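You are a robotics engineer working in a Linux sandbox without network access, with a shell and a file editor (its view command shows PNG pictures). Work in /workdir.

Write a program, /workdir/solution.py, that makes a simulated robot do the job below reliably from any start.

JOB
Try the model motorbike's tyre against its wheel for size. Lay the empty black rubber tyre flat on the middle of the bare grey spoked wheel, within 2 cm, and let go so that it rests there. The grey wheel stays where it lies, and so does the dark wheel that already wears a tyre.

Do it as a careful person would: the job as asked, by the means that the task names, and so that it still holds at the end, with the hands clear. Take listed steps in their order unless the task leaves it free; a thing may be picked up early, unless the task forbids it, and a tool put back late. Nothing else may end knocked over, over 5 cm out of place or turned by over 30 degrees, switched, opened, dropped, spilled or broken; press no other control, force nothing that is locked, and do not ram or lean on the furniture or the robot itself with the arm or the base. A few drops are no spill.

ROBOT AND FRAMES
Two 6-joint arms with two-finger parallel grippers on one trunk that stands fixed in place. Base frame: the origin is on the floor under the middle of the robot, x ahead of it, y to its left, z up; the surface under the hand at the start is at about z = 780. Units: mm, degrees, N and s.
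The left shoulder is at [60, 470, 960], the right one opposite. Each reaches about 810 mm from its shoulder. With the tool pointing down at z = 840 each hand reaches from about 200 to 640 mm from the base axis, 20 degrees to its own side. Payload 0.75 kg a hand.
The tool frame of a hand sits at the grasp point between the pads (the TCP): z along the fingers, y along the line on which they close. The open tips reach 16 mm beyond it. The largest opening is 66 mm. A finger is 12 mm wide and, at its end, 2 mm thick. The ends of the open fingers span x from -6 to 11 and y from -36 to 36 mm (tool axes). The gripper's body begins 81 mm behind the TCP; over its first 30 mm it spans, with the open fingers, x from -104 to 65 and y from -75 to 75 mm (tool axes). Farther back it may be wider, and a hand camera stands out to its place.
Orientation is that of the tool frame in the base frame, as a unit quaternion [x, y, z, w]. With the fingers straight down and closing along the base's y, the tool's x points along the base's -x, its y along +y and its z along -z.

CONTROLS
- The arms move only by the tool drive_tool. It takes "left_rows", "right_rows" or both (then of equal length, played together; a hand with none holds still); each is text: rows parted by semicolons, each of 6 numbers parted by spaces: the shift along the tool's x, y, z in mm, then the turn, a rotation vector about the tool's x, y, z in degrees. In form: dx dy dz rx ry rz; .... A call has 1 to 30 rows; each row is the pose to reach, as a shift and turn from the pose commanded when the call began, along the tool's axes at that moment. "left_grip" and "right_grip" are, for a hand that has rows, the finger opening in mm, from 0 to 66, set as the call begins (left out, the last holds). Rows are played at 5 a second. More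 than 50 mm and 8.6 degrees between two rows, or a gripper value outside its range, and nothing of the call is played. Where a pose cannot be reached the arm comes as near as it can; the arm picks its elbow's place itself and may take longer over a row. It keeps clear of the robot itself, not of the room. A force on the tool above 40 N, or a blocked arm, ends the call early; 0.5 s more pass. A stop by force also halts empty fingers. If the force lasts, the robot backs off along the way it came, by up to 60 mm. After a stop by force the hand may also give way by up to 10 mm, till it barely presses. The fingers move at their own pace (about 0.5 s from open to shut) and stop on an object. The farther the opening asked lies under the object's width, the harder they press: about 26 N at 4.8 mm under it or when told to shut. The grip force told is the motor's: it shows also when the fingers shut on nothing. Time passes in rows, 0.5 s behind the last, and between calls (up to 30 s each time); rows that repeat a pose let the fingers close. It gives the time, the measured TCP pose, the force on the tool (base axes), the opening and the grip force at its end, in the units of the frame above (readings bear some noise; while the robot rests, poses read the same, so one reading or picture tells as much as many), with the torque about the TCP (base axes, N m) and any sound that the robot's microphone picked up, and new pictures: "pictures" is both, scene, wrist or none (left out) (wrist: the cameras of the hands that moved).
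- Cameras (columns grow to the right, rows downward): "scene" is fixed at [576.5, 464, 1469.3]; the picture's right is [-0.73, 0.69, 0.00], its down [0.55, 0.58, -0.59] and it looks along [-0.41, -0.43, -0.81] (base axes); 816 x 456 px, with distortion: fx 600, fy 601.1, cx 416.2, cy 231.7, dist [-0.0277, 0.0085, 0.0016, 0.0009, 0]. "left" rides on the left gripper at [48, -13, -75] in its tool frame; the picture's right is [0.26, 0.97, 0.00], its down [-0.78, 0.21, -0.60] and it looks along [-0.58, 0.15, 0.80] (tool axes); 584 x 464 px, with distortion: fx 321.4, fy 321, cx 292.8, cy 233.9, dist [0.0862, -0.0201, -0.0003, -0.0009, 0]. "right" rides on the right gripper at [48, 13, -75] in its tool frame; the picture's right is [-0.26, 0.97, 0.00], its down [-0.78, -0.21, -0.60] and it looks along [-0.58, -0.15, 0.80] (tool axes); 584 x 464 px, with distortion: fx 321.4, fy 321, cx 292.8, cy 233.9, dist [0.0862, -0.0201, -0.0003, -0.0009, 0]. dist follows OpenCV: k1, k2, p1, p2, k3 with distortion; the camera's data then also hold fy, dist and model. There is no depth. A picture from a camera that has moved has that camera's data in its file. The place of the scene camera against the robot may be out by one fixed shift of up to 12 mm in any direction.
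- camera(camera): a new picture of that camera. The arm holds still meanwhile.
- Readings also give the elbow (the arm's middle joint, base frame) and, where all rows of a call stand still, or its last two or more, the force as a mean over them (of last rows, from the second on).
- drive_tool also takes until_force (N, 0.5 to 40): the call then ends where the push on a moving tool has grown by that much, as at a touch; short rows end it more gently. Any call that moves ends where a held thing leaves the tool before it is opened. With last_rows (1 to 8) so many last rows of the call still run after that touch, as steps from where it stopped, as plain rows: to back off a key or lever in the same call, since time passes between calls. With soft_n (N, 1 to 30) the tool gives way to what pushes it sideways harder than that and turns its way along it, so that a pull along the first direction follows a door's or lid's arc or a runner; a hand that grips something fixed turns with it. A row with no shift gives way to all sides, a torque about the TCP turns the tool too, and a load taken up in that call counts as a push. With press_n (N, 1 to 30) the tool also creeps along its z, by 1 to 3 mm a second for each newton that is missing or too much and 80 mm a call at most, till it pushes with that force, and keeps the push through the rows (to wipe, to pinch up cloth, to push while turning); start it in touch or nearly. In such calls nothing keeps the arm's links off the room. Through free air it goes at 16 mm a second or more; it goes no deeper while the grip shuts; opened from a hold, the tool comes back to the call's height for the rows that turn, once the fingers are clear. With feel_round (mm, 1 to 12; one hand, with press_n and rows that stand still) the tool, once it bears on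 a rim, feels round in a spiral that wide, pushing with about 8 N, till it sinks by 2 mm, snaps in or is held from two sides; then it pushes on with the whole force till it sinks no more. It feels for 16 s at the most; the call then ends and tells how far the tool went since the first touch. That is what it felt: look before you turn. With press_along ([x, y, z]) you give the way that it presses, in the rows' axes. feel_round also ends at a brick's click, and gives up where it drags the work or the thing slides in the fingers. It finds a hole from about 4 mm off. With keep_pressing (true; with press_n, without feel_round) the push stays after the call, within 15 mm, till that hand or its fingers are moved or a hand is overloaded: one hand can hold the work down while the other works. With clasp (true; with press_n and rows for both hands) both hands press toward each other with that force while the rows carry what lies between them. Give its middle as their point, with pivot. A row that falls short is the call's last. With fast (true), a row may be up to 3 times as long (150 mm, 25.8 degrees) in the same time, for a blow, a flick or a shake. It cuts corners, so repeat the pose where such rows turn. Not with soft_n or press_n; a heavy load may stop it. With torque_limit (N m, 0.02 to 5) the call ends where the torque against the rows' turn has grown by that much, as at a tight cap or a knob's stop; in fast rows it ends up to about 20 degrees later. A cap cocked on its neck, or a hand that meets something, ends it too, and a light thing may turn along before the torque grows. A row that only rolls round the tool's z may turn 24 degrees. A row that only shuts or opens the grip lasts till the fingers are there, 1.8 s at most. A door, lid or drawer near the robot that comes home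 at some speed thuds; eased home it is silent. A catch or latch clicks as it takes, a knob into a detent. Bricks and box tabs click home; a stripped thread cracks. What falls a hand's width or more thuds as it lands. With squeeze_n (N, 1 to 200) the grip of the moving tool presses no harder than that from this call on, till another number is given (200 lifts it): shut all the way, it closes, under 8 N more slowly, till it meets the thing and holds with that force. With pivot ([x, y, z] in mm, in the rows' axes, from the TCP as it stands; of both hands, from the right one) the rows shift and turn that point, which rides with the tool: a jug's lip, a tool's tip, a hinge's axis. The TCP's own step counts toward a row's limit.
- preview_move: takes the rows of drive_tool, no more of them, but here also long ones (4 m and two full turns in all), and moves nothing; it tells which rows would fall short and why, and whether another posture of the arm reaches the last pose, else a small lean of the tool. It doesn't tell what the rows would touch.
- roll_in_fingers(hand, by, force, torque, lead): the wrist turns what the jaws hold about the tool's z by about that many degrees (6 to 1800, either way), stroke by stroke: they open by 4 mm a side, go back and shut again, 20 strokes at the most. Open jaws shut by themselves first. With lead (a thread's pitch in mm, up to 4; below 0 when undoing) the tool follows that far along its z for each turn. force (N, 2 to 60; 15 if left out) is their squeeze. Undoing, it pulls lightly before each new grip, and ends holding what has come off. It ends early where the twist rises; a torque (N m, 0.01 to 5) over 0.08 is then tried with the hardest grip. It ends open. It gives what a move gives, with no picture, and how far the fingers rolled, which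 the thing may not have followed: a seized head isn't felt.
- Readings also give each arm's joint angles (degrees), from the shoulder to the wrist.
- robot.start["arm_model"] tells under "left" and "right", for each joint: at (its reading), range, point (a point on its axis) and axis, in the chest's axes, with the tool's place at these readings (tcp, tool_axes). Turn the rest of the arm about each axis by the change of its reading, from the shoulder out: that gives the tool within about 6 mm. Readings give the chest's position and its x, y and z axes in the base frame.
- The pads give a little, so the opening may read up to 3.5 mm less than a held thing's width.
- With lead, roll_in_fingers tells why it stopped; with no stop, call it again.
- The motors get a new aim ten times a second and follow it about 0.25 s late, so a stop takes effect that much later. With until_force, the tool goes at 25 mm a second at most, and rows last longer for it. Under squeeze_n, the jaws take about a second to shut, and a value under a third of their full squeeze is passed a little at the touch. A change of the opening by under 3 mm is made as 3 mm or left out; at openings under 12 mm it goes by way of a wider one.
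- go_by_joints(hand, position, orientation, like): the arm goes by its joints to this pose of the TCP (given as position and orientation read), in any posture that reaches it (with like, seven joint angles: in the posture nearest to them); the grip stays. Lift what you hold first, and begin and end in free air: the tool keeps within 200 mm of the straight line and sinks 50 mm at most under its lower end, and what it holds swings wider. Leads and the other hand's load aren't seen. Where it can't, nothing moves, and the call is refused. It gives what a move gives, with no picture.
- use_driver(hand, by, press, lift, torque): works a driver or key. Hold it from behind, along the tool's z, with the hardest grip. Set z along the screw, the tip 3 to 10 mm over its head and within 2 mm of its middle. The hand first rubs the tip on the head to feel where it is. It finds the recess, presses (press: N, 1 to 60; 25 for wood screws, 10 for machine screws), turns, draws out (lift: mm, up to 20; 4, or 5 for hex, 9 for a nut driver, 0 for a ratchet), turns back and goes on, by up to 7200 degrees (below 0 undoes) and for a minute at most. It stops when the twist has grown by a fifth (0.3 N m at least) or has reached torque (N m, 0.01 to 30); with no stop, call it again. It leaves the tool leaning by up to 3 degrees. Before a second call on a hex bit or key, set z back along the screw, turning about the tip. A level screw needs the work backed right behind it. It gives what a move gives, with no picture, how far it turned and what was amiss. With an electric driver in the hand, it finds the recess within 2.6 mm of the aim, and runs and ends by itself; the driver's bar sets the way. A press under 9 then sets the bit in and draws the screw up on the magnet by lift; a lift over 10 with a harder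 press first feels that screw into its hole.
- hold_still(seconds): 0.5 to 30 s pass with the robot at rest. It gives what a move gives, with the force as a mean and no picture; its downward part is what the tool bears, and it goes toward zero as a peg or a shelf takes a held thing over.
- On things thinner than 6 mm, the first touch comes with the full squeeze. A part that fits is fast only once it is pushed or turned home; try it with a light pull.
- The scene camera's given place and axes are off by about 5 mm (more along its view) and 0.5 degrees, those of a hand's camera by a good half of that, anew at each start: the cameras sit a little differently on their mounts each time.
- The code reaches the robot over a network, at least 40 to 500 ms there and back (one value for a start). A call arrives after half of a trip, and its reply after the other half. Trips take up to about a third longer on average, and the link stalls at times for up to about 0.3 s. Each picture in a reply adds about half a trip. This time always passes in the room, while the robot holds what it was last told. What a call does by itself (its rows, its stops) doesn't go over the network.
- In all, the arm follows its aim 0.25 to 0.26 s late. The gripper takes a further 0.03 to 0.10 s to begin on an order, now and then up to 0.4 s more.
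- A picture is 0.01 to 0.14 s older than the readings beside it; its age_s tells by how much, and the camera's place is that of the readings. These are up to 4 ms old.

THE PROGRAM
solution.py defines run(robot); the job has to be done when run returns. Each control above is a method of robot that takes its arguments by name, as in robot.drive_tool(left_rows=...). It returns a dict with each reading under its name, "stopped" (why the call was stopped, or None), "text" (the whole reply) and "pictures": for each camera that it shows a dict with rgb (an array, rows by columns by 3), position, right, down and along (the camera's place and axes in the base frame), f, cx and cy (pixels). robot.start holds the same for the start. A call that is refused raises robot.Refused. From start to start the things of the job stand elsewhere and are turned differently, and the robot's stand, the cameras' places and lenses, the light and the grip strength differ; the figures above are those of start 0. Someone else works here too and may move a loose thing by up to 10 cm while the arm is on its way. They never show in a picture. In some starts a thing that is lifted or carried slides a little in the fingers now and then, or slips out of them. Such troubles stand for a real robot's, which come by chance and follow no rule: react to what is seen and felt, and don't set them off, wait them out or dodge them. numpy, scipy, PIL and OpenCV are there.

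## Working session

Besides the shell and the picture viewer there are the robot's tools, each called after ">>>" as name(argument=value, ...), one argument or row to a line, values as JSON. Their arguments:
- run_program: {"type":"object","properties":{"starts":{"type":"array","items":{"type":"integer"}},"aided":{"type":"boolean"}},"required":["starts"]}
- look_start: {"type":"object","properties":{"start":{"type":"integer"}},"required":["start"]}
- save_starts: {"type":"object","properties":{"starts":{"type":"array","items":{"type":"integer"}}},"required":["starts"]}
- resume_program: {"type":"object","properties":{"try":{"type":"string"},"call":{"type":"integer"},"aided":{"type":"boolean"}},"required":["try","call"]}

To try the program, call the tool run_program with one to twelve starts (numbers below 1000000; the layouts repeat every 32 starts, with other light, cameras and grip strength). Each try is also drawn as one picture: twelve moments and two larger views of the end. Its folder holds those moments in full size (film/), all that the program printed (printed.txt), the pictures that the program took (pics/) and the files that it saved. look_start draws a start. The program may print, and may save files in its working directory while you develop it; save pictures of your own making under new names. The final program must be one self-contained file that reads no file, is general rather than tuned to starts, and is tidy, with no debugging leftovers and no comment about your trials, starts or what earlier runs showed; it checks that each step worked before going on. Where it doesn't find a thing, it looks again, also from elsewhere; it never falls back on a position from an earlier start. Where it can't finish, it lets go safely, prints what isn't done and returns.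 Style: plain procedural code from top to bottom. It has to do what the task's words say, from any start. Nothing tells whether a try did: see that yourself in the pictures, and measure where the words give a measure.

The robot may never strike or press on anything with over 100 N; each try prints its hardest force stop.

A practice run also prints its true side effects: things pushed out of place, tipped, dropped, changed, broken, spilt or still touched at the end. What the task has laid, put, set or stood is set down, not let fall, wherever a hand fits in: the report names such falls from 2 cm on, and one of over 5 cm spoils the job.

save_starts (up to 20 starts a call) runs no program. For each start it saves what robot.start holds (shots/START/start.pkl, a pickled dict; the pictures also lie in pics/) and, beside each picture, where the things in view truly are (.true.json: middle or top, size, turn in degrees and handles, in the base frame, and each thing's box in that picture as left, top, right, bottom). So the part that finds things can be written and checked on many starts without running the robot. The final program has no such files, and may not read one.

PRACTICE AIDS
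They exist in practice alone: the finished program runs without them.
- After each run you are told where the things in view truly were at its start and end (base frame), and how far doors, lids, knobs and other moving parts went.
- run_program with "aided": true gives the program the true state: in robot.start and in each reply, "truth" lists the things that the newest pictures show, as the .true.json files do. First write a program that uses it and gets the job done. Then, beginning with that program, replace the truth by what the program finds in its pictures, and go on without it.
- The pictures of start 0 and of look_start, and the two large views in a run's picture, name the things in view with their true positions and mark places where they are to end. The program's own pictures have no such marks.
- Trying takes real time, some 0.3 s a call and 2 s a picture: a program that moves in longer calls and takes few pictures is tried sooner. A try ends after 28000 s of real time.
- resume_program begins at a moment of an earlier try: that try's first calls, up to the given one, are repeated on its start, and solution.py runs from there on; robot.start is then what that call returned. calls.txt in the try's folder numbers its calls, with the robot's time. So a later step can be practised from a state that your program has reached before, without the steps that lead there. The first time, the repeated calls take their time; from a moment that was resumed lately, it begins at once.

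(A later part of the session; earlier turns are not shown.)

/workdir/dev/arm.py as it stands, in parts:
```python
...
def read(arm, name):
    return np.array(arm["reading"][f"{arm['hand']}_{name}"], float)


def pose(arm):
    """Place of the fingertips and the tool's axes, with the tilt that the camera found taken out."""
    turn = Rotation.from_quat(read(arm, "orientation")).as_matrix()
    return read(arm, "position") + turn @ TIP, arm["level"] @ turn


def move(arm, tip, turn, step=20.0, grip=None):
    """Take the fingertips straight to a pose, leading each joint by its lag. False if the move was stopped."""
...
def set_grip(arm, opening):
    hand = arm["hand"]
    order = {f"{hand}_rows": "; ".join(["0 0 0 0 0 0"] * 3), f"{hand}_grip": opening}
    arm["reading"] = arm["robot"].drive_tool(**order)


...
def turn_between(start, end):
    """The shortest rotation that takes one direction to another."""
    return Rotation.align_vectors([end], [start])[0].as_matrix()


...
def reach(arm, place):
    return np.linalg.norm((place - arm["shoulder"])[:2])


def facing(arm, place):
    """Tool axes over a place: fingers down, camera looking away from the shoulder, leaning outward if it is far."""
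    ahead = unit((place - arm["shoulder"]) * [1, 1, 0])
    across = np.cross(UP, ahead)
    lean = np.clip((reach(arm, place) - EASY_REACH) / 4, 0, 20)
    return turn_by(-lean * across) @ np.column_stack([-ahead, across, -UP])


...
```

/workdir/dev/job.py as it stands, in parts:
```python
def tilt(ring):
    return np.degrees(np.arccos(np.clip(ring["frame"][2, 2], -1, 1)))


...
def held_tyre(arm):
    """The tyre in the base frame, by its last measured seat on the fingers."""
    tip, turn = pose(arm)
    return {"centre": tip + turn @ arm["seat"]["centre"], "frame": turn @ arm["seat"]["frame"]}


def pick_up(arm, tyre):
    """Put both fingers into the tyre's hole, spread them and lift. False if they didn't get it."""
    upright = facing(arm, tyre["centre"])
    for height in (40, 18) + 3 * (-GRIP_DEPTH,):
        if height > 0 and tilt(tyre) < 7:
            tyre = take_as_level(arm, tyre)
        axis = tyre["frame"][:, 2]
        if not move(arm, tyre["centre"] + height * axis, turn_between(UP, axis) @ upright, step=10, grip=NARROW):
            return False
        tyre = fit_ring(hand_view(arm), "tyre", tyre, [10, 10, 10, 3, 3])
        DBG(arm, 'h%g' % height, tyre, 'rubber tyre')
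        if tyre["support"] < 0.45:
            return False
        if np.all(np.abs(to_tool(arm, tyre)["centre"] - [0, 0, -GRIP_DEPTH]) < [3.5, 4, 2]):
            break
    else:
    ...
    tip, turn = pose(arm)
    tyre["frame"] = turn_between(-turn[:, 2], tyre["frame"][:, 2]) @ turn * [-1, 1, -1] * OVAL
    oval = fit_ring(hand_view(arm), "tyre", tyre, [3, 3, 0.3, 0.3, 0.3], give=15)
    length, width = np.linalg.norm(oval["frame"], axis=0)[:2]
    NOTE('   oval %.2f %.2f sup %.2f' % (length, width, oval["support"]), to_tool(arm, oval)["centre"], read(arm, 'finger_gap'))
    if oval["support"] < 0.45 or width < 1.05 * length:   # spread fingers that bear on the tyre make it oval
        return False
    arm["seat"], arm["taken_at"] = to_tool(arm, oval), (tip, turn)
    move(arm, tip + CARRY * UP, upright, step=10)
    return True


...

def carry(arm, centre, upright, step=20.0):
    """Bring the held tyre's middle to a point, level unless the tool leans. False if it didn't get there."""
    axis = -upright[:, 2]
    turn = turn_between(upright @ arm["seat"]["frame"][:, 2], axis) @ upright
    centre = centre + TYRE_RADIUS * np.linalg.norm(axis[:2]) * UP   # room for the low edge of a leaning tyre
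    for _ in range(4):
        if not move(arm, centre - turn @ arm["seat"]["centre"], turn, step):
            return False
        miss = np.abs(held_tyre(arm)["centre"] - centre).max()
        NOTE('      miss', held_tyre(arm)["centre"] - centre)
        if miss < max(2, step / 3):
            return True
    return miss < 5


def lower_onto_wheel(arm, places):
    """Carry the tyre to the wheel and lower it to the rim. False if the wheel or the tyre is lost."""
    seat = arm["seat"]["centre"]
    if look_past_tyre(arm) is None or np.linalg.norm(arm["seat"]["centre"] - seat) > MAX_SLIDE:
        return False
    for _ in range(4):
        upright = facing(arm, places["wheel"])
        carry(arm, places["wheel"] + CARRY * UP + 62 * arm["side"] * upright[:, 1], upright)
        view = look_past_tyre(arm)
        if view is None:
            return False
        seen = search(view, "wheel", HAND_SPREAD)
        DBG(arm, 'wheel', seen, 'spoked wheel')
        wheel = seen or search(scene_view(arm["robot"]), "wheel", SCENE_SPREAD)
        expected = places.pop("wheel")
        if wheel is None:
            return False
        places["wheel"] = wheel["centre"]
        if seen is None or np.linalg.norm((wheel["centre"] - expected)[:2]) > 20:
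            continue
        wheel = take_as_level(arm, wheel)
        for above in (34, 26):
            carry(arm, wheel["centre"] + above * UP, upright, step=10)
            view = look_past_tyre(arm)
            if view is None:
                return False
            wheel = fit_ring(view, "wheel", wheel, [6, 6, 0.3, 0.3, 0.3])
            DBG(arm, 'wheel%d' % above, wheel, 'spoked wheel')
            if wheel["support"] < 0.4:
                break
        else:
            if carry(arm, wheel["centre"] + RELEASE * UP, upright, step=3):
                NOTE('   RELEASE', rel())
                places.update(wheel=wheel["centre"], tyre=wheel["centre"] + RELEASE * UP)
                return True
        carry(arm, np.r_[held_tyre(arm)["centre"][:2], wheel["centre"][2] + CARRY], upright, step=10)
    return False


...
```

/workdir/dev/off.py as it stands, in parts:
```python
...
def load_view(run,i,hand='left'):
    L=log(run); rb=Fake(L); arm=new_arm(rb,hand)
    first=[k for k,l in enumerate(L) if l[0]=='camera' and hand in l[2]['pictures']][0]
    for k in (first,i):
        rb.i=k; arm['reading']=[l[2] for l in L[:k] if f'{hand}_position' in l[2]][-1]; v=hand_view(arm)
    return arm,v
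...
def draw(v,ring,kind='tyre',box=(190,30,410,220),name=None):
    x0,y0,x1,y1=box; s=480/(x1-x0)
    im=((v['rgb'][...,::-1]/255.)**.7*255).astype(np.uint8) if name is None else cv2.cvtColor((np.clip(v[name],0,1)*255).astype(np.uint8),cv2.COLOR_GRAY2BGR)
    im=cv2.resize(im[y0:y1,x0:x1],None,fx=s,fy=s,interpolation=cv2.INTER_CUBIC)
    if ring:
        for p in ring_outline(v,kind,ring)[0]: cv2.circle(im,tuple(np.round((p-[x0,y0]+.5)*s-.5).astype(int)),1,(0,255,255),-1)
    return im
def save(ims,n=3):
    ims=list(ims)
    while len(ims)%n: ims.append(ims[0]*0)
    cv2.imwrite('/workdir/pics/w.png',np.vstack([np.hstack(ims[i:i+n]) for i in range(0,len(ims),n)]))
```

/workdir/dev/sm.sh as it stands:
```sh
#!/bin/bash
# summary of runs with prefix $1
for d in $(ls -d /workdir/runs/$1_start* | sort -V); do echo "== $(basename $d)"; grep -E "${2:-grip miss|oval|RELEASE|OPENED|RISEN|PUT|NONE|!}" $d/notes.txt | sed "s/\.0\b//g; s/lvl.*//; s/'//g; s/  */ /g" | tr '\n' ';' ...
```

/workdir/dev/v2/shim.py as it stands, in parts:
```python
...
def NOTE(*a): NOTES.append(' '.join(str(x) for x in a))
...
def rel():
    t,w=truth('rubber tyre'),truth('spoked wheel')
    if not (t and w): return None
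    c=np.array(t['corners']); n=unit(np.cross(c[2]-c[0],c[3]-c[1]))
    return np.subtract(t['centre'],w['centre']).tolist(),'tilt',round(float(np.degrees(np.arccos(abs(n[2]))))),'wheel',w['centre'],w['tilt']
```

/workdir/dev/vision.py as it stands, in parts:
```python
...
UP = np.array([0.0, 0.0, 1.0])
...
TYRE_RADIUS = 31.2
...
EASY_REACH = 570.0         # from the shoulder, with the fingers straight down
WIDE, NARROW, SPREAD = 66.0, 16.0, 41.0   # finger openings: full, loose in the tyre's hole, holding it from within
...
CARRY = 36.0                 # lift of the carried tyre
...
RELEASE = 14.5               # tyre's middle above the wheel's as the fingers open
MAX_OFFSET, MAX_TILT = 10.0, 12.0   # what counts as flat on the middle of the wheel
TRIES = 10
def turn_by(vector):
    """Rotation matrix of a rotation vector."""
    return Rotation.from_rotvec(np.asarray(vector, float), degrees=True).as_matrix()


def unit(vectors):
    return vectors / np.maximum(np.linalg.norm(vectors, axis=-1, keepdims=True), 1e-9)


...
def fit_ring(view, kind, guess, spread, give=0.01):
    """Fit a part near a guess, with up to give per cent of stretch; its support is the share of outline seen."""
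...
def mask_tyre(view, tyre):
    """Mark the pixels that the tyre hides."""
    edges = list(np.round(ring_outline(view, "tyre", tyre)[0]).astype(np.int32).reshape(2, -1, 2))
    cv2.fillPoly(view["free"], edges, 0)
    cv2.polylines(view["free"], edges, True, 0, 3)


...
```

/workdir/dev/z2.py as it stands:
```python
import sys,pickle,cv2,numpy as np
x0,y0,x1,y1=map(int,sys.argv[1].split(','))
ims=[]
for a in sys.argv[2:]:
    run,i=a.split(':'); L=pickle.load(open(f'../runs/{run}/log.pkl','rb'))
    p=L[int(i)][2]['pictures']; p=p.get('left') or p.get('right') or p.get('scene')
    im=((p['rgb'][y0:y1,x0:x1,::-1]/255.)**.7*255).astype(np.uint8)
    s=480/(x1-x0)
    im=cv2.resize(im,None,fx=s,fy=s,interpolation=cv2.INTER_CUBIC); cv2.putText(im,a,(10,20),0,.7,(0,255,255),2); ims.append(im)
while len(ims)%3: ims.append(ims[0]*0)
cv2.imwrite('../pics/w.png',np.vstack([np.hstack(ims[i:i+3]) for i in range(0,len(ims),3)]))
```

View /workdir/runs/015_start33/film.png

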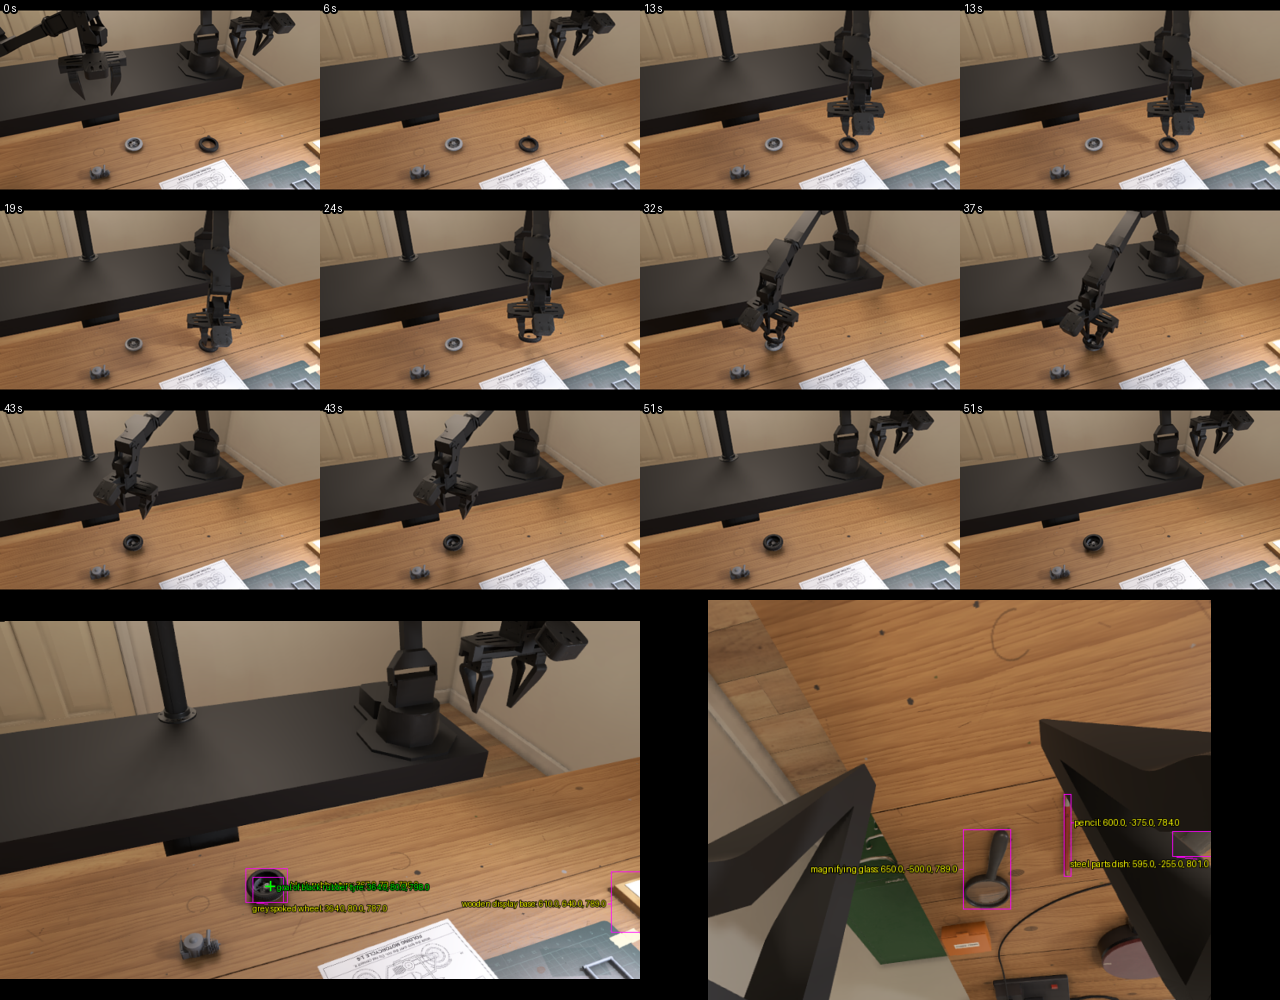

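```bash
cd /workdir/dev && grep -E "wheel34.*sup 0.48" ../runs/015_*/notes.txt | cut -c1-60; f=$(grep -lE "wheel34.*sup 0.48" ../runs/015_*/notes.txt); sed 's/true None//' $f | tail -22; r=$(basename $(dirname $f)); python3 z2.py 150,20,450,280 $r:15 $r:17 $r:19 $r:20
```

```text
../runs/015_start34/notes.txt:17 wheel34 tip [384.4 169.6 81
   oval 0.84 1.15 sup 0.70 [ 1.4 -0.4 -2. ] 38.1
13 held tip [439.9 250.1 818.5] at [438.5 250.2 821. ] tilt [ 3.  -1.2] sup 0.85 lvl [-1.4 -1.3] 
      inhand [ 1.2 -0.6 -2.5] [-3.4  0.6] 38.1
      miss [ 0.1 -1.2  1.2]
15 held tip [430.3 208.1 821.8] at [428.7 208.8 824.8] tilt [1.  0.8] sup 0.85 lvl [-1.4 -1.3] 
      inhand [ 1.4 -0.6 -3.1] [-3.6  1.5] 38.1
15 wheel tip [430.3 208.1 821.8] at [384.7 167.7 787.7] tilt [-2.3 -0.9] sup 0.93 lvl [-1.4 -1.3] 
      miss [-0.6  3.  -1.6]
17 held tip [384.4 169.6 819.6] at [382.8 169.9 822.5] tilt [ 0.3 -0.4] sup 0.80 lvl [ 0.9 -0.4] 
      inhand [ 1.3 -0.8 -3. ] [-3.8  1.8] 38.1
17 wheel34 tip [384.4 169.6 819.6] at [382.  168.6 789.4] tilt [ 0.3 -0.1] sup 0.48 lvl [ 0.9 -0.4] 
      miss [ 1.4 -0.3 -0.2]
19 held tip [385.  167.9 812.3] at [383.8 168.6 814.2] tilt [-1.5 -0.4] sup 0.74 lvl [ 0.9 -0.4] 
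      inhand [ 1.2 -0.2 -2. ] [-3.1  0.5] 38.1
19 wheel26 tip [385.  167.9 812.3] at [382.5 169.1 787.8] tilt [ 1.2 -0.4] sup 0.98 lvl [ 0.9 -0.4] 
      miss [-1.1 -0.2  0.6]
   RELEASE None
   OPENED None
   RISEN None
   calib [ 3.2  2.3 -2.4] 1.00
24 hover tip [371.1 178.1 892.5] at [377.7 164.6 797.7] tilt [-1.  -1.1] sup 0.75 lvl [ 0.9 -0.4] 
   hub 1.0 contrast 1.59 neutral 0.86 tilt 2Traceback (most recent call last):
  File "/workdir/dev/z2.py", line 7, in <module>
    im=((p['rgb'][y0:y1,x0:x1,::-1]/255.)**.7*255).astype(np.uint8)
         ~^^^^^^^
TypeError: 'NoneType' object is not subscriptable
```

```bash
cd /workdir/dev && cat > t7.py <<'E'
exec(open('off.py').read())
ims=[]
for run,i in (('015_start34',17),('015_start34',19),('015_start33',17)):
    arm,v=load_view(run,i); tip,turn=pose(arm)
    ty=fit_ring(v,'tyre',{'centre':tip+turn@[1,0,-3],'frame':turn@np.diag([-.84,1.15,-1])},[3,1,3,3,3])
    mask_tyre(v,ty)
    rs=[]
    for dx in (-4,0,4):
      for dy in (-4,0,4):
        g={'centre':np.r_[ty['centre'][:2]+[dx,dy],ty['centre'][2]-(35 if i==17 else 26.5)],'frame':np.eye(3)}
        w=fit_ring(v,'wheel',g,[6,6,.3,.3,.3]); rs.append(w); print(run,i,dx,dy,w['centre']-ty['centre'],'%.2f'%w['support'])
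    ims.append(draw(v,rs[4],'wheel',box=(170,30,470,270)))
    ims.append(draw(v,rs[4],'wheel',box=(170,30,470,270),name='neutral'))
    ims.append(draw(v,rs[4],'wheel',box=(170,30,470,270),name='free'))
save(ims)
E
python3 t7.py
```

```text
015_start34 17 -4 -4 [ -0.1  -1.9 -35.2] 1.00
015_start34 17 -4 0 [ -0.1  -1.9 -35.2] 1.00
015_start34 17 -4 4 [ -0.1  -1.9 -35.2] 1.00
015_start34 17 0 -4 [ -0.1  -1.9 -35.2] 1.00
015_start34 17 0 0 [ -0.1  -1.9 -35.2] 1.00
015_start34 17 0 4 [ -0.1  -1.9 -35.2] 1.00
015_start34 17 4 -4 [ -0.1  -1.9 -35.2] 1.00
015_start34 17 4 0 [ -0.1  -1.9 -35.2] 1.00
015_start34 17 4 4 [ -0.1  -1.9 -35.2] 1.00
015_start34 19 -4 -4 [ -0.8   0.2 -26.8] 1.00
015_start34 19 -4 0 [ -0.8   0.2 -26.8] 1.00
015_start34 19 -4 4 [ -0.8   0.2 -26.8] 1.00
015_start34 19 0 -4 [ -0.8   0.2 -26.8] 1.00
015_start34 19 0 0 [ -0.8   0.2 -26.8] 1.00
015_start34 19 0 4 [ -0.8   0.2 -26.8] 1.00
015_start34 19 4 -4 [ -0.8   0.2 -26.8] 1.00
015_start34 19 4 0 [ -0.8   0.2 -26.8] 1.00
015_start34 19 4 4 [ -0.8   0.2 -26.8] 1.00
015_start33 17 -4 -4 [  4.5  -3.4 -34.3] 0.70
015_start33 17 -4 0 [  4.5  -3.4 -34.3] 0.70
015_start33 17 -4 4 [ -9.1   8.8 -35. ] 0.11
015_start33 17 0 -4 [  4.5  -3.4 -34.3] 0.70
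015_start33 17 0 0 [  4.5  -3.4 -34.3] 0.70
015_start33 17 0 4 [  4.5  -3.4 -34.3] 0.70
015_start33 17 4 -4 [  4.5  -3.4 -34.3] 0.75
015_start33 17 4 0 [  4.5  -3.4 -34.3] 0.70
015_start33 17 4 4 [  4.5  -3.4 -34.3] 0.70
```

View /workdir/pics/w.png

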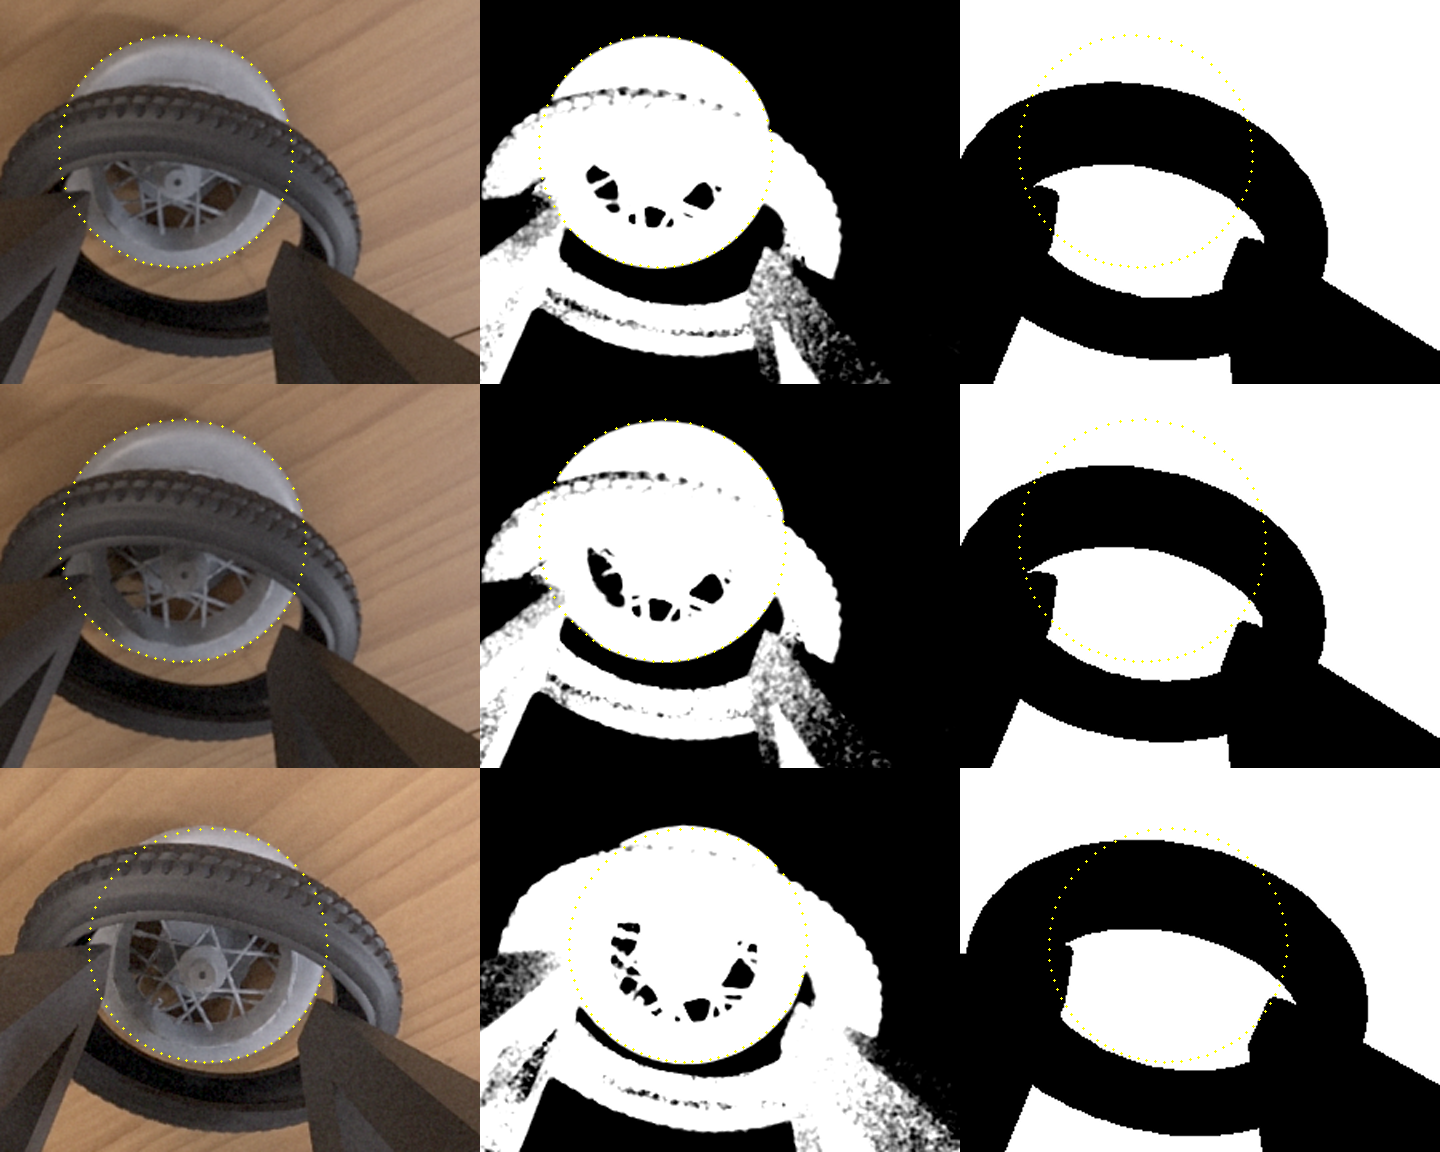

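```bash
cd /workdir/dev && sed -i 's/wheel = fit_ring(view, "wheel", wheel, \[6, 6, 0.3, 0.3, 0.3\])/wheel = fit_ring(view, "wheel", wheel, [6, 6, 1, 0.3, 0.3])/' job.py && cat > exp3.py <<'E'

TRIES=16
FORCE=None
_carry=carry
def carry(arm,centre,upright,step=20.0):
    if step==3 and FORCE:
        off=FORCE.pop(0); NOTE('FORCED',off)
        c=centre+upright[:,0]*off[0]+upright[:,1]*off[1]+[0,0,off[2]]
        _carry(arm,c+6*UP,upright,10)
        return _carry(arm,c,upright,step)
    return _carry(arm,centre,upright,step)
_hub=hub_offset
def hub_offset(view,tyre):
    o=_hub(view,tyre)
    NOTE('   STATE',rel(),'seen offset %.0f tilt %.0f'%(o,tilt(tyre)))
    return np.inf if FORCE else o
_r2=_run
def _run(robot):
    global FORCE
    t=[t for t in robot.start['truth'] if 'spoked' in t['name']][0]
    FORCE=[(14,0,0),(0,24,2),(-32,0,2),(0,-42,2)] if t['centre'][0]>400 else [(0,-16,0),(26,0,2),(0,34,2),(-30,-30,15)]
    _r2(robot)
E
cat vision.py arm.py job.py shim.py exp3.py > ../solution.py
```

```text
(no output)
```

>>> run_program(
  starts=[64,65],
  aided=true,
)

```text
start 64: the program ran to its end; ended at 234 s after 177 calls; force stops 0; side effects: none; picture: runs/016_start64/film.png
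truly, at the start (base frame, mm): black rubber tyre middle [440.0, 250.0, 787.0]; grey spoked wheel middle [438.0, 141.0, 787.0], turned -16.0 degrees; grey model engine middle [404.0, -42.0, 793.0], turned -90.0 degrees; timer dial middle [575.0, -185.0, 828.0], turned to 0.0 degrees (shut 0.0, open 355.0); kitchen timer middle [575.0, -185.0, 797.0], turned -90.0 degrees; instruction sheet middle [657.0, 175.0, 783.0], its own corners [[502.0, 268.0, 780.0], [517.0, 61.0, 780.0], [811.0, 82.0, 783.0], [796.0, 289.0, 784.0]], 100% lying open; black computer mouse middle [630.0, -69.0, 801.0], turned -87.0 degrees; wooden display base middle [610.0, 590.0, 789.0], turned -90.0 degrees; narrow sprue middle [698.0, 407.0, 787.0], turned -90.0 degrees; left mouse button middle [653.0, -50.0, 810.0], turned to -0.0 degrees (shut 0.0, open 2.0); right mouse button middle [656.0, -85.0, 810.0], turned to -0.0 degrees (shut 0.0, open 2.0); scroll wheel middle [662.0, -67.0, 802.0], turned to 0.0 degrees (shut 0.0, open 360.0); steel tweezers middle [654.0, 112.0, 788.0], turned 43.0 degrees; tweezer leg middle [652.0, 102.0, 788.0], turned to -0.0 degrees (shut 0.0, open 6.0)
truly, at the end (base frame, mm): black rubber tyre middle [447.0, 156.0, 799.0]; grey spoked wheel middle [445.0, 155.0, 787.0], turned -16.0 degrees; pencil middle [600.0, -425.0, 784.0], turned -2.0 degrees; steel parts dish middle [595.0, -305.0, 801.0], turned -90.0 degrees; timer dial middle [575.0, -185.0, 828.0], turned to 0.0 degrees (shut 0.0, open 355.0); magnifying glass middle [650.0, -550.0, 789.0], turned -20.0 degrees; kitchen timer middle [575.0, -185.0, 797.0], turned -90.0 degrees
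truly, parts that move: timer dial turns from 0 (shut) to 355 (open) degrees: 0 at the start, 0 to 0 on the way, 0 at the end; left mouse button turns from 0 (shut) to 2 (open) degrees: -0 at the start, -0 to -0 on the way, -0 at the end; right mouse button turns from 0 (shut) to 2 (open) degrees: -0 at the start, -0 to -0 on the way, -0 at the end; scroll wheel turns from 0 (shut) to 360 (open) degrees: 0 at the start, 0 to 0 on the way, 0 at the end; tweezer leg turns from 0 (shut) to 6 (open) degrees: -0 at the start, -0 to -0 on the way, -0 at the end; nipper handle turns from 0 (shut) to 18 (open) degrees: -0 at the start, -0 to -0 on the way, -0 at the end
Done: the tyre rests on the wheel, 2 mm from its middle.

start 65: the program ran to its end; ended at 150 s after 119 calls; force stops 0; side effects: none; picture: runs/016_start65/film.png
truly, at the start (base frame, mm): black rubber tyre middle [440.0, 300.0, 787.0]; grey spoked wheel middle [364.0, 80.0, 787.0], turned -103.0 degrees; grey model engine middle [438.0, -31.0, 793.0], turned -90.0 degrees; timer dial middle [575.0, -135.0, 828.0], turned to 0.0 degrees (shut 0.0, open 355.0); kitchen timer middle [575.0, -135.0, 797.0], turned -90.0 degrees; wooden display base middle [610.0, 640.0, 789.0], turned -90.0 degrees; black computer mouse middle [630.0, -19.0, 801.0], turned -87.0 degrees; narrow sprue middle [698.0, 457.0, 787.0], turned -90.0 degrees; left mouse button middle [653.0, 0.0, 810.0], turned to -0.0 degrees (shut 0.0, open 2.0); right mouse button middle [656.0, -35.0, 810.0], turned to -0.0 degrees (shut 0.0, open 2.0); scroll wheel middle [662.0, -17.0, 802.0], turned to 0.0 degrees (shut 0.0, open 360.0); instruction sheet middle [657.0, 225.0, 783.0], its own corners [[502.0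, 318.0, 780.0], [517.0, 111.0, 780.0], [811.0, 132.0, 783.0], [796.0, 339.0, 784.0]], 100% lying open; steel tweezers middle [654.0, 162.0, 788.0], turned 43.0 degrees; tweezer leg middle [652.0, 152.0, 788.0], turned to -0.0 degrees (shut 0.0, open 6.0); steel parts dish middle [595.0, -255.0, 801.0], turned -90.0 degrees
truly, at the end (base frame, mm): black rubber tyre middle [373.0, 73.0, 799.0]; grey spoked wheel middle [371.0, 77.0, 787.0], turned -99.0 degrees; pencil middle [600.0, -375.0, 784.0], turned -2.0 degrees; wooden display base middle [610.0, 640.0, 789.0], turned -90.0 degrees; steel parts dish middle [595.0, -255.0, 801.0], turned -90.0 degrees; magnifying glass middle [650.0, -500.0, 789.0], turned -20.0 degrees
truly, parts that move: timer dial turns from 0 (shut) to 355 (open) degrees: 0 at the start, 0 to 0 on the way, 0 at the end; left mouse button turns from 0 (shut) to 2 (open) degrees: -0 at the start, -0 to -0 on the way, -0 at the end; right mouse button turns from 0 (shut) to 2 (open) degrees: -0 at the start, -0 to -0 on the way, -0 at the end; scroll wheel turns from 0 (shut) to 360 (open) degrees: 0 at the start, 0 to 0 on the way, 0 at the end; tweezer leg turns from 0 (shut) to 6 (open) degrees: -0 at the start, -0 to -0 on the way, -0 at the end; nipper handle turns from 0 (shut) to 18 (open) degrees: -0 at the start, -0 to -0 on the way, -0 at the end
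Done: the tyre rests on the wheel, 5 mm from its middle.
```

```bash
cd /workdir/dev && ./sm.sh 016 "FORCED|STATE|oval|PUT|NONE|!|OPENED|places|sup 0\.[0-5]" | sed 's/;/;\n/g' | sed 's/array//g' | cut -c1-150
```

```text
== 016_start64
places {wheel: ([439.7, 143.9, 786.9]), tyre: ([442. , 252.4, 786.9])};
 STATE ([2, 109, 0], tilt, 0, wheel, [438, 141, 787], 0) seen offset inf tilt 3;
 oval 0.83 1.18 sup 0.69 [-0.1 0.4 -4.4] 38.6;
FORCED (14, 0, 0);
 OPENED ([-10, 9, 11], tilt, 13, wheel, [440, 139, 787], 0);
 STATE ([-13, 12, 9], tilt, 15, wheel, [440, 139, 787], 0) seen offset 10 tilt 11;
 oval 0.82 1.14 sup 0.71 [ 0.3 0.3 -4.3] 38.7;
FORCED (0, 24, 2);
 OPENED ([14, 17, 8], tilt, 20, wheel, [442, 140, 787], 0);
 STATE ([13, 18, 8], tilt, 21, wheel, [442, 140, 787], 0) seen offset inf tilt 22;
 oval 0.86 1.26 sup 0.58 [ 0.1 -0.2 -1.3] 38.1;
FORCED (-32, 0, 2);
 OPENED ([27, -26, 7], tilt, 18, wheel, [439, 139, 787], 0);
 STATE ([27, -26, 7], tilt, 17, wheel, [439, 139, 787], 0) seen offset inf tilt 20;
 ! 74 drive_tool [left hand out of reach, approached as far as the arm can: row 6 (row 6: joint 2 at its end (1 is at the shoulder);
 short by 10 mm and 3 degrees)];
 ! 76 drive_tool [left hand out of reach, approached as far as the arm can: row 1 (row 1: the arm is stretched;
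 short by 6 mm and 1 degrees)];
 ! 78 drive_tool [left hand out of reach, approached as far as the arm can: row 3 (row 3: joint 2 at its end (1 is at the shoulder);
 short by 12 mm and 2 degrees)];
 ! 80 drive_tool [left hand out of reach, approached as far as the arm can: row 1 (row 1: joint 2 at its end (1 is at the shoulder);
 short by 4 mm and 1 degrees)];
 ! 82 drive_tool [left hand out of reach, approached as far as the arm can: row 1 (row 1: joint 2 at its end (1 is at the shoulder);
 short by 15 mm and 2 degrees)];
 OPENED ([27, -27, 4], tilt, 15, wheel, [437, 141, 789], 7);
 STATE ([26, -26, 7], tilt, 17, wheel, [440, 147, 787], 0) seen offset inf tilt 19;
 ! 88 drive_tool [left hand out of reach, approached as far as the arm can: row 6 (row 6: joint 2 at its end (1 is at the shoulder);
 short by 5 mm and 1 degrees)];
 ! 90 drive_tool [left hand out of reach, approached as far as the arm can: row 1 (row 1: joint 2 at its end (1 is at the shoulder);
 short by 3 mm and 1 degrees)];
 ! 92 drive_tool [left hand out of reach, approached as far as the arm can: row 4 (row 4: joint 2 at its end (1 is at the shoulder);
 short by 9 mm and 1 degrees)];
 ! 96 drive_tool [left hand out of reach, approached as far as the arm can: row 1 (row 1: joint 2 at its end (1 is at the shoulder);
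 short by 4 mm and 0 degrees)];
 OPENED ([26, -27, 7], tilt, 17, wheel, [440, 147, 787], 0);
 STATE ([26, -27, 7], tilt, 17, wheel, [440, 147, 787], 0) seen offset inf tilt 19;
 ! 102 drive_tool [left hand out of reach, approached as far as the arm can: row 7 (row 7: joint 2 at its end (1 is at the shoulder);
 short by 6 mm and 2 degrees)];
 ! 104 drive_tool [left hand out of reach, approached as far as the arm can: row 2 (row 2: joint 2 at its end (1 is at the shoulder);
 short by 6 mm and 0 degrees)];
 ! 106 drive_tool [left hand out of reach, approached as far as the arm can: row 5 (row 5: joint 2 at its end (1 is at the shoulder);
 short by 9 mm and 1 degrees)];
 OPENED ([26, -27, 7], tilt, 17, wheel, [440, 147, 787], 0);
 STATE ([26, -27, 7], tilt, 17, wheel, [440, 147, 787], 0) seen offset inf tilt 19;
 ! 116 drive_tool [left hand out of reach, approached as far as the arm can: row 6 (row 6: the arm is stretched;
 short by 5 mm and 1 degrees)];
 ! 118 drive_tool [left hand out of reach, approached as far as the arm can: row 2 (row 2: joint 2 at its end (1 is at the shoulder);
 short by 6 mm and 0 degrees)];
 ! 120 drive_tool [left hand out of reach, approached as far as the arm can: row 4 (row 4: joint 2 at its end (1 is at the shoulder);
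 short by 4 mm and 1 degrees)];
 OPENED ([26, -27, 7], tilt, 17, wheel, [440, 147, 787], 0);
 ! 127 drive_tool [left hand out of reach, approached as far as the arm can: row 3 (row 3: joint 2 at its end (1 is at the shoulder);
 short by 10 mm and 0 degrees)];
 STATE ([26, -27, 7], tilt, 17, wheel, [440, 147, 787], 0) seen offset inf tilt 19;
 ! 130 drive_tool [left hand out of reach, approached as far as the arm can: row 6 (row 6: joint 2 at its end (1 is at the shoulder);
 short by 5 mm and 1 degrees)];
 ! 132 drive_tool [left hand out of reach, approached as far as the arm can: row 1 (row 1: joint 2 at its end (1 is at the shoulder);
 short by 3 mm and 1 degrees)];
 ! 134 drive_tool [left hand out of reach, approached as far as the arm can: row 4 (row 4: joint 2 at its end (1 is at the shoulder);
 short by 10 mm and 1 degrees)];
 oval 0.82 1.19 sup 0.70 [-1.2 1.2 -3.1] 38.9;
FORCED (0, -42, 2);
 OPENED ([-35, -34, 5], tilt, 13, wheel, [440, 149, 787], 0);
 STATE ([-35, -34, 5], tilt, 13, wheel, [440, 149, 787], 0) seen offset inf tilt 14;
 oval 0.85 1.15 sup 0.78 [-0.2 0.8 -2.7] 38.4;
 OPENED ([2, 1, 12], tilt, 4, wheel, [445, 155, 787], 0);
 STATE ([2, 1, 12], tilt, 4, wheel, [445, 155, 787], 0) seen offset 2 tilt 4;

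== 016_start65
places {wheel: ([357.2, 86.4, 787. ]), tyre: ([432.3, 308.7, 787. ])};
 STATE ([76, 220, 0], tilt, 0, wheel, [364, 80, 787], 0) seen offset inf tilt 3;
 oval 0.87 1.12 sup 0.75 [ 2. 0.3 -2.2] 38.4;
FORCED (0, -16, 0);
 OPENED ([-16, -9, 9], tilt, 20, wheel, [367, 76, 787], 0);
 STATE ([-18, -10, 8], tilt, 22, wheel, [367, 77, 787], 0) seen offset inf tilt 21;
 oval 0.81 1.16 sup 0.75 [ 1.5 -0.3 -4. ] 37.6;
FORCED (26, 0, 2);
 OPENED ([-14, 16, 8], tilt, 21, wheel, [369, 82, 787], 0);
 STATE ([-14, 16, 8], tilt, 21, wheel, [369, 82, 787], 0) seen offset inf tilt 10;
 oval 0.85 1.18 sup 0.76 [-1.8 0.6 -0.9] 39.1;
FORCED (0, 34, 2);
 OPENED ([24, 25, 7], tilt, 18, wheel, [371, 77, 787], 0);
 STATE ([24, 25, 7], tilt, 18, wheel, [371, 77, 787], 0) seen offset inf tilt 18;
 oval 0.82 1.22 sup 0.73 [-0.6 0.7 -4. ] 37.7;
FORCED (-30, -30, 15);
 OPENED ([7, -74, 0], tilt, 0, wheel, [371, 77, 787], 0);
 STATE ([7, -74, 0], tilt, 0, wheel, [371, 77, 787], 0) seen offset inf tilt 0;
 oval 0.85 1.17 sup 0.82 [ 0.8 0. -2.9] 37.7;
 OPENED ([2, -3, 12], tilt, 4, wheel, [371, 77, 787], 0);
 STATE ([2, -4, 12], tilt, 4, wheel, [371, 77, 787], 0) seen offset 5 tilt 4;
```

```bash
cd /workdir/dev && python3 - <<'E'
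def sub(f,a,b):
    s=open(f).read(); assert s.count(a)==1,(f,a,s.count(a)); open(f,'w').write(s.replace(a,b))
sub('arm.py','''def facing(arm, place):
    """Tool axes over a place: fingers down, camera looking away from the shoulder, leaning outward if it is far."""
    ahead = unit((place - arm["shoulder"]) * [1, 1, 0])
    across = np.cross(UP, ahead)
    lean = np.clip((reach(arm, place) - EASY_REACH) / 4, 0, 20)
    return turn_by(-lean * across) @ np.column_stack([-ahead, across, -UP])
''','''def facing(arm, place, axis=UP):
    """Tool axes at a place: camera on the shoulder's side, fingers down along axis, or more outward if reach needs it."""
    ahead = unit((place - arm["shoulder"]) * [1, 1, 0])
    least_lean = np.clip((reach(arm, place) - EASY_REACH) / 4, -45, 20)
    slope = axis / axis[2]
    slope -= max(0, slope @ ahead + np.tan(np.radians(least_lean))) * ahead
    return turn_between(UP, unit(slope)) @ np.column_stack([-ahead, np.cross(UP, ahead), -UP])
''')
sub('job.py','''    upright = facing(arm, tyre["centre"])
    for height in''','''    for height in''')
sub('job.py','''turn_between(UP, axis) @ upright, step=10, grip=NARROW)''','''facing(arm, tyre["centre"], axis), step=10, grip=NARROW)''')
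sub('job.py','''    move(arm, tip + CARRY * UP, upright, step=10)
    return True''','''    move(arm, tip + CARRY * UP, facing(arm, tip), step=10)
    return True''')
sub('job.py','''def carry(arm, centre, upright, step=20.0):
    """Bring the held tyre's middle to a point, level unless the tool leans. False if it didn't get there."""
    axis = -upright[:, 2]
    turn = turn_between(upright @ arm["seat"]["frame"][:, 2], axis) @ upright
    centre = centre + TYRE_RADIUS * np.linalg.norm(axis[:2]) * UP   # room for the low edge of a leaning tyre
''','''def carry(arm, centre, step=20.0):
    """Bring the held tyre's middle to a point, as level as reach allows. False if it didn't get there."""
    axis, turn = arm["seat"]["frame"][:, 2], facing(arm, centre)
    turn = facing(arm, centre, turn_between(turn @ axis, UP) @ -turn[:, 2])
    centre = centre + TYRE_RADIUS * np.linalg.norm((turn @ axis)[:2]) * UP   # room for a leaning tyre's low edge
''')
sub('job.py','''        upright = facing(arm, places["wheel"])
        carry(arm, places["wheel"] + CARRY * UP + 62 * arm["side"] * upright[:, 1], upright)
''','''        aside = 62 * arm["side"] * facing(arm, places["wheel"])[:, 1]
        carry(arm, places["wheel"] + CARRY * UP + aside)
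''')
sub('job.py','above * UP, upright, step=10)','above * UP, step=10)')
sub('job.py','RELEASE * UP, upright, step=3)','RELEASE * UP, step=3)')
sub('job.py','CARRY], upright, step=10)','CARRY], step=10)')
sub('vision.py','MAX_OFFSET, MAX_TILT = 10.0, 12.0','MAX_OFFSET, MAX_TILT = 8.0, 10.0')
E
grep -n upright *.py | grep -v "^exp\|^sol"
cat > exp3.py <<'E'

TRIES=16
FORCE=None; DROP=[]; MODE=None
_carry=carry
def carry(arm,centre,step=20.0):
    if step==3 and FORCE:
        off=FORCE.pop(0); NOTE('FORCED',off); upright=facing(arm,centre)
        c=centre+upright[:,0]*off[0]+upright[:,1]*off[1]+[0,0,off[2]]
        _carry(arm,c+6*UP,10)
        return _carry(arm,c,step)
    if DROP and step==DROP[0][0]:
        _,f=DROP.pop(0); NOTE('FORCED DROP',step,f)
        _carry(arm,held_tyre(arm)['centre']*(1-f)+f*centre,step)
        set_grip(arm,25); set_grip(arm,SPREAD)
    return _carry(arm,centre,step)
_hub=hub_offset
def hub_offset(view,tyre):
    o=_hub(view,tyre)
    NOTE('   STATE',rel(),'seen offset %.0f tilt %.0f'%(o,tilt(tyre)))
    return np.inf if FORCE else o
_np=note_places
STALE=None
def note_places(view,places,spread):
    global STALE
    r=_np(view,places,spread)
    if STALE:
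        places['tyre']=places['tyre']+STALE[0]; places['wheel']=places['wheel']+STALE[1]; STALE=None
    return r
_r2=_run
def _run(robot):
    global FORCE,DROP,STALE,EASY_REACH
    t=[t for t in robot.start['truth'] if 'spoked' in t['name']][0]
    x=round(t['centre'][0])
    if x==438: FORCE=[(-32,0,2),(-18,0,0)]
    if x==364: DROP=[(20.0,.5),(10,.6),(10,1),(3,0)]
    if x==386: STALE=([-70,70,0],[60,80,0])
    if x==427: EASY_REACH=470; STALE=([30,-20,0],[-95,-30,0])
    _r2(robot)
E
cat vision.py arm.py job.py shim.py exp3.py > ../solution.py
```

```text
(no output)
```

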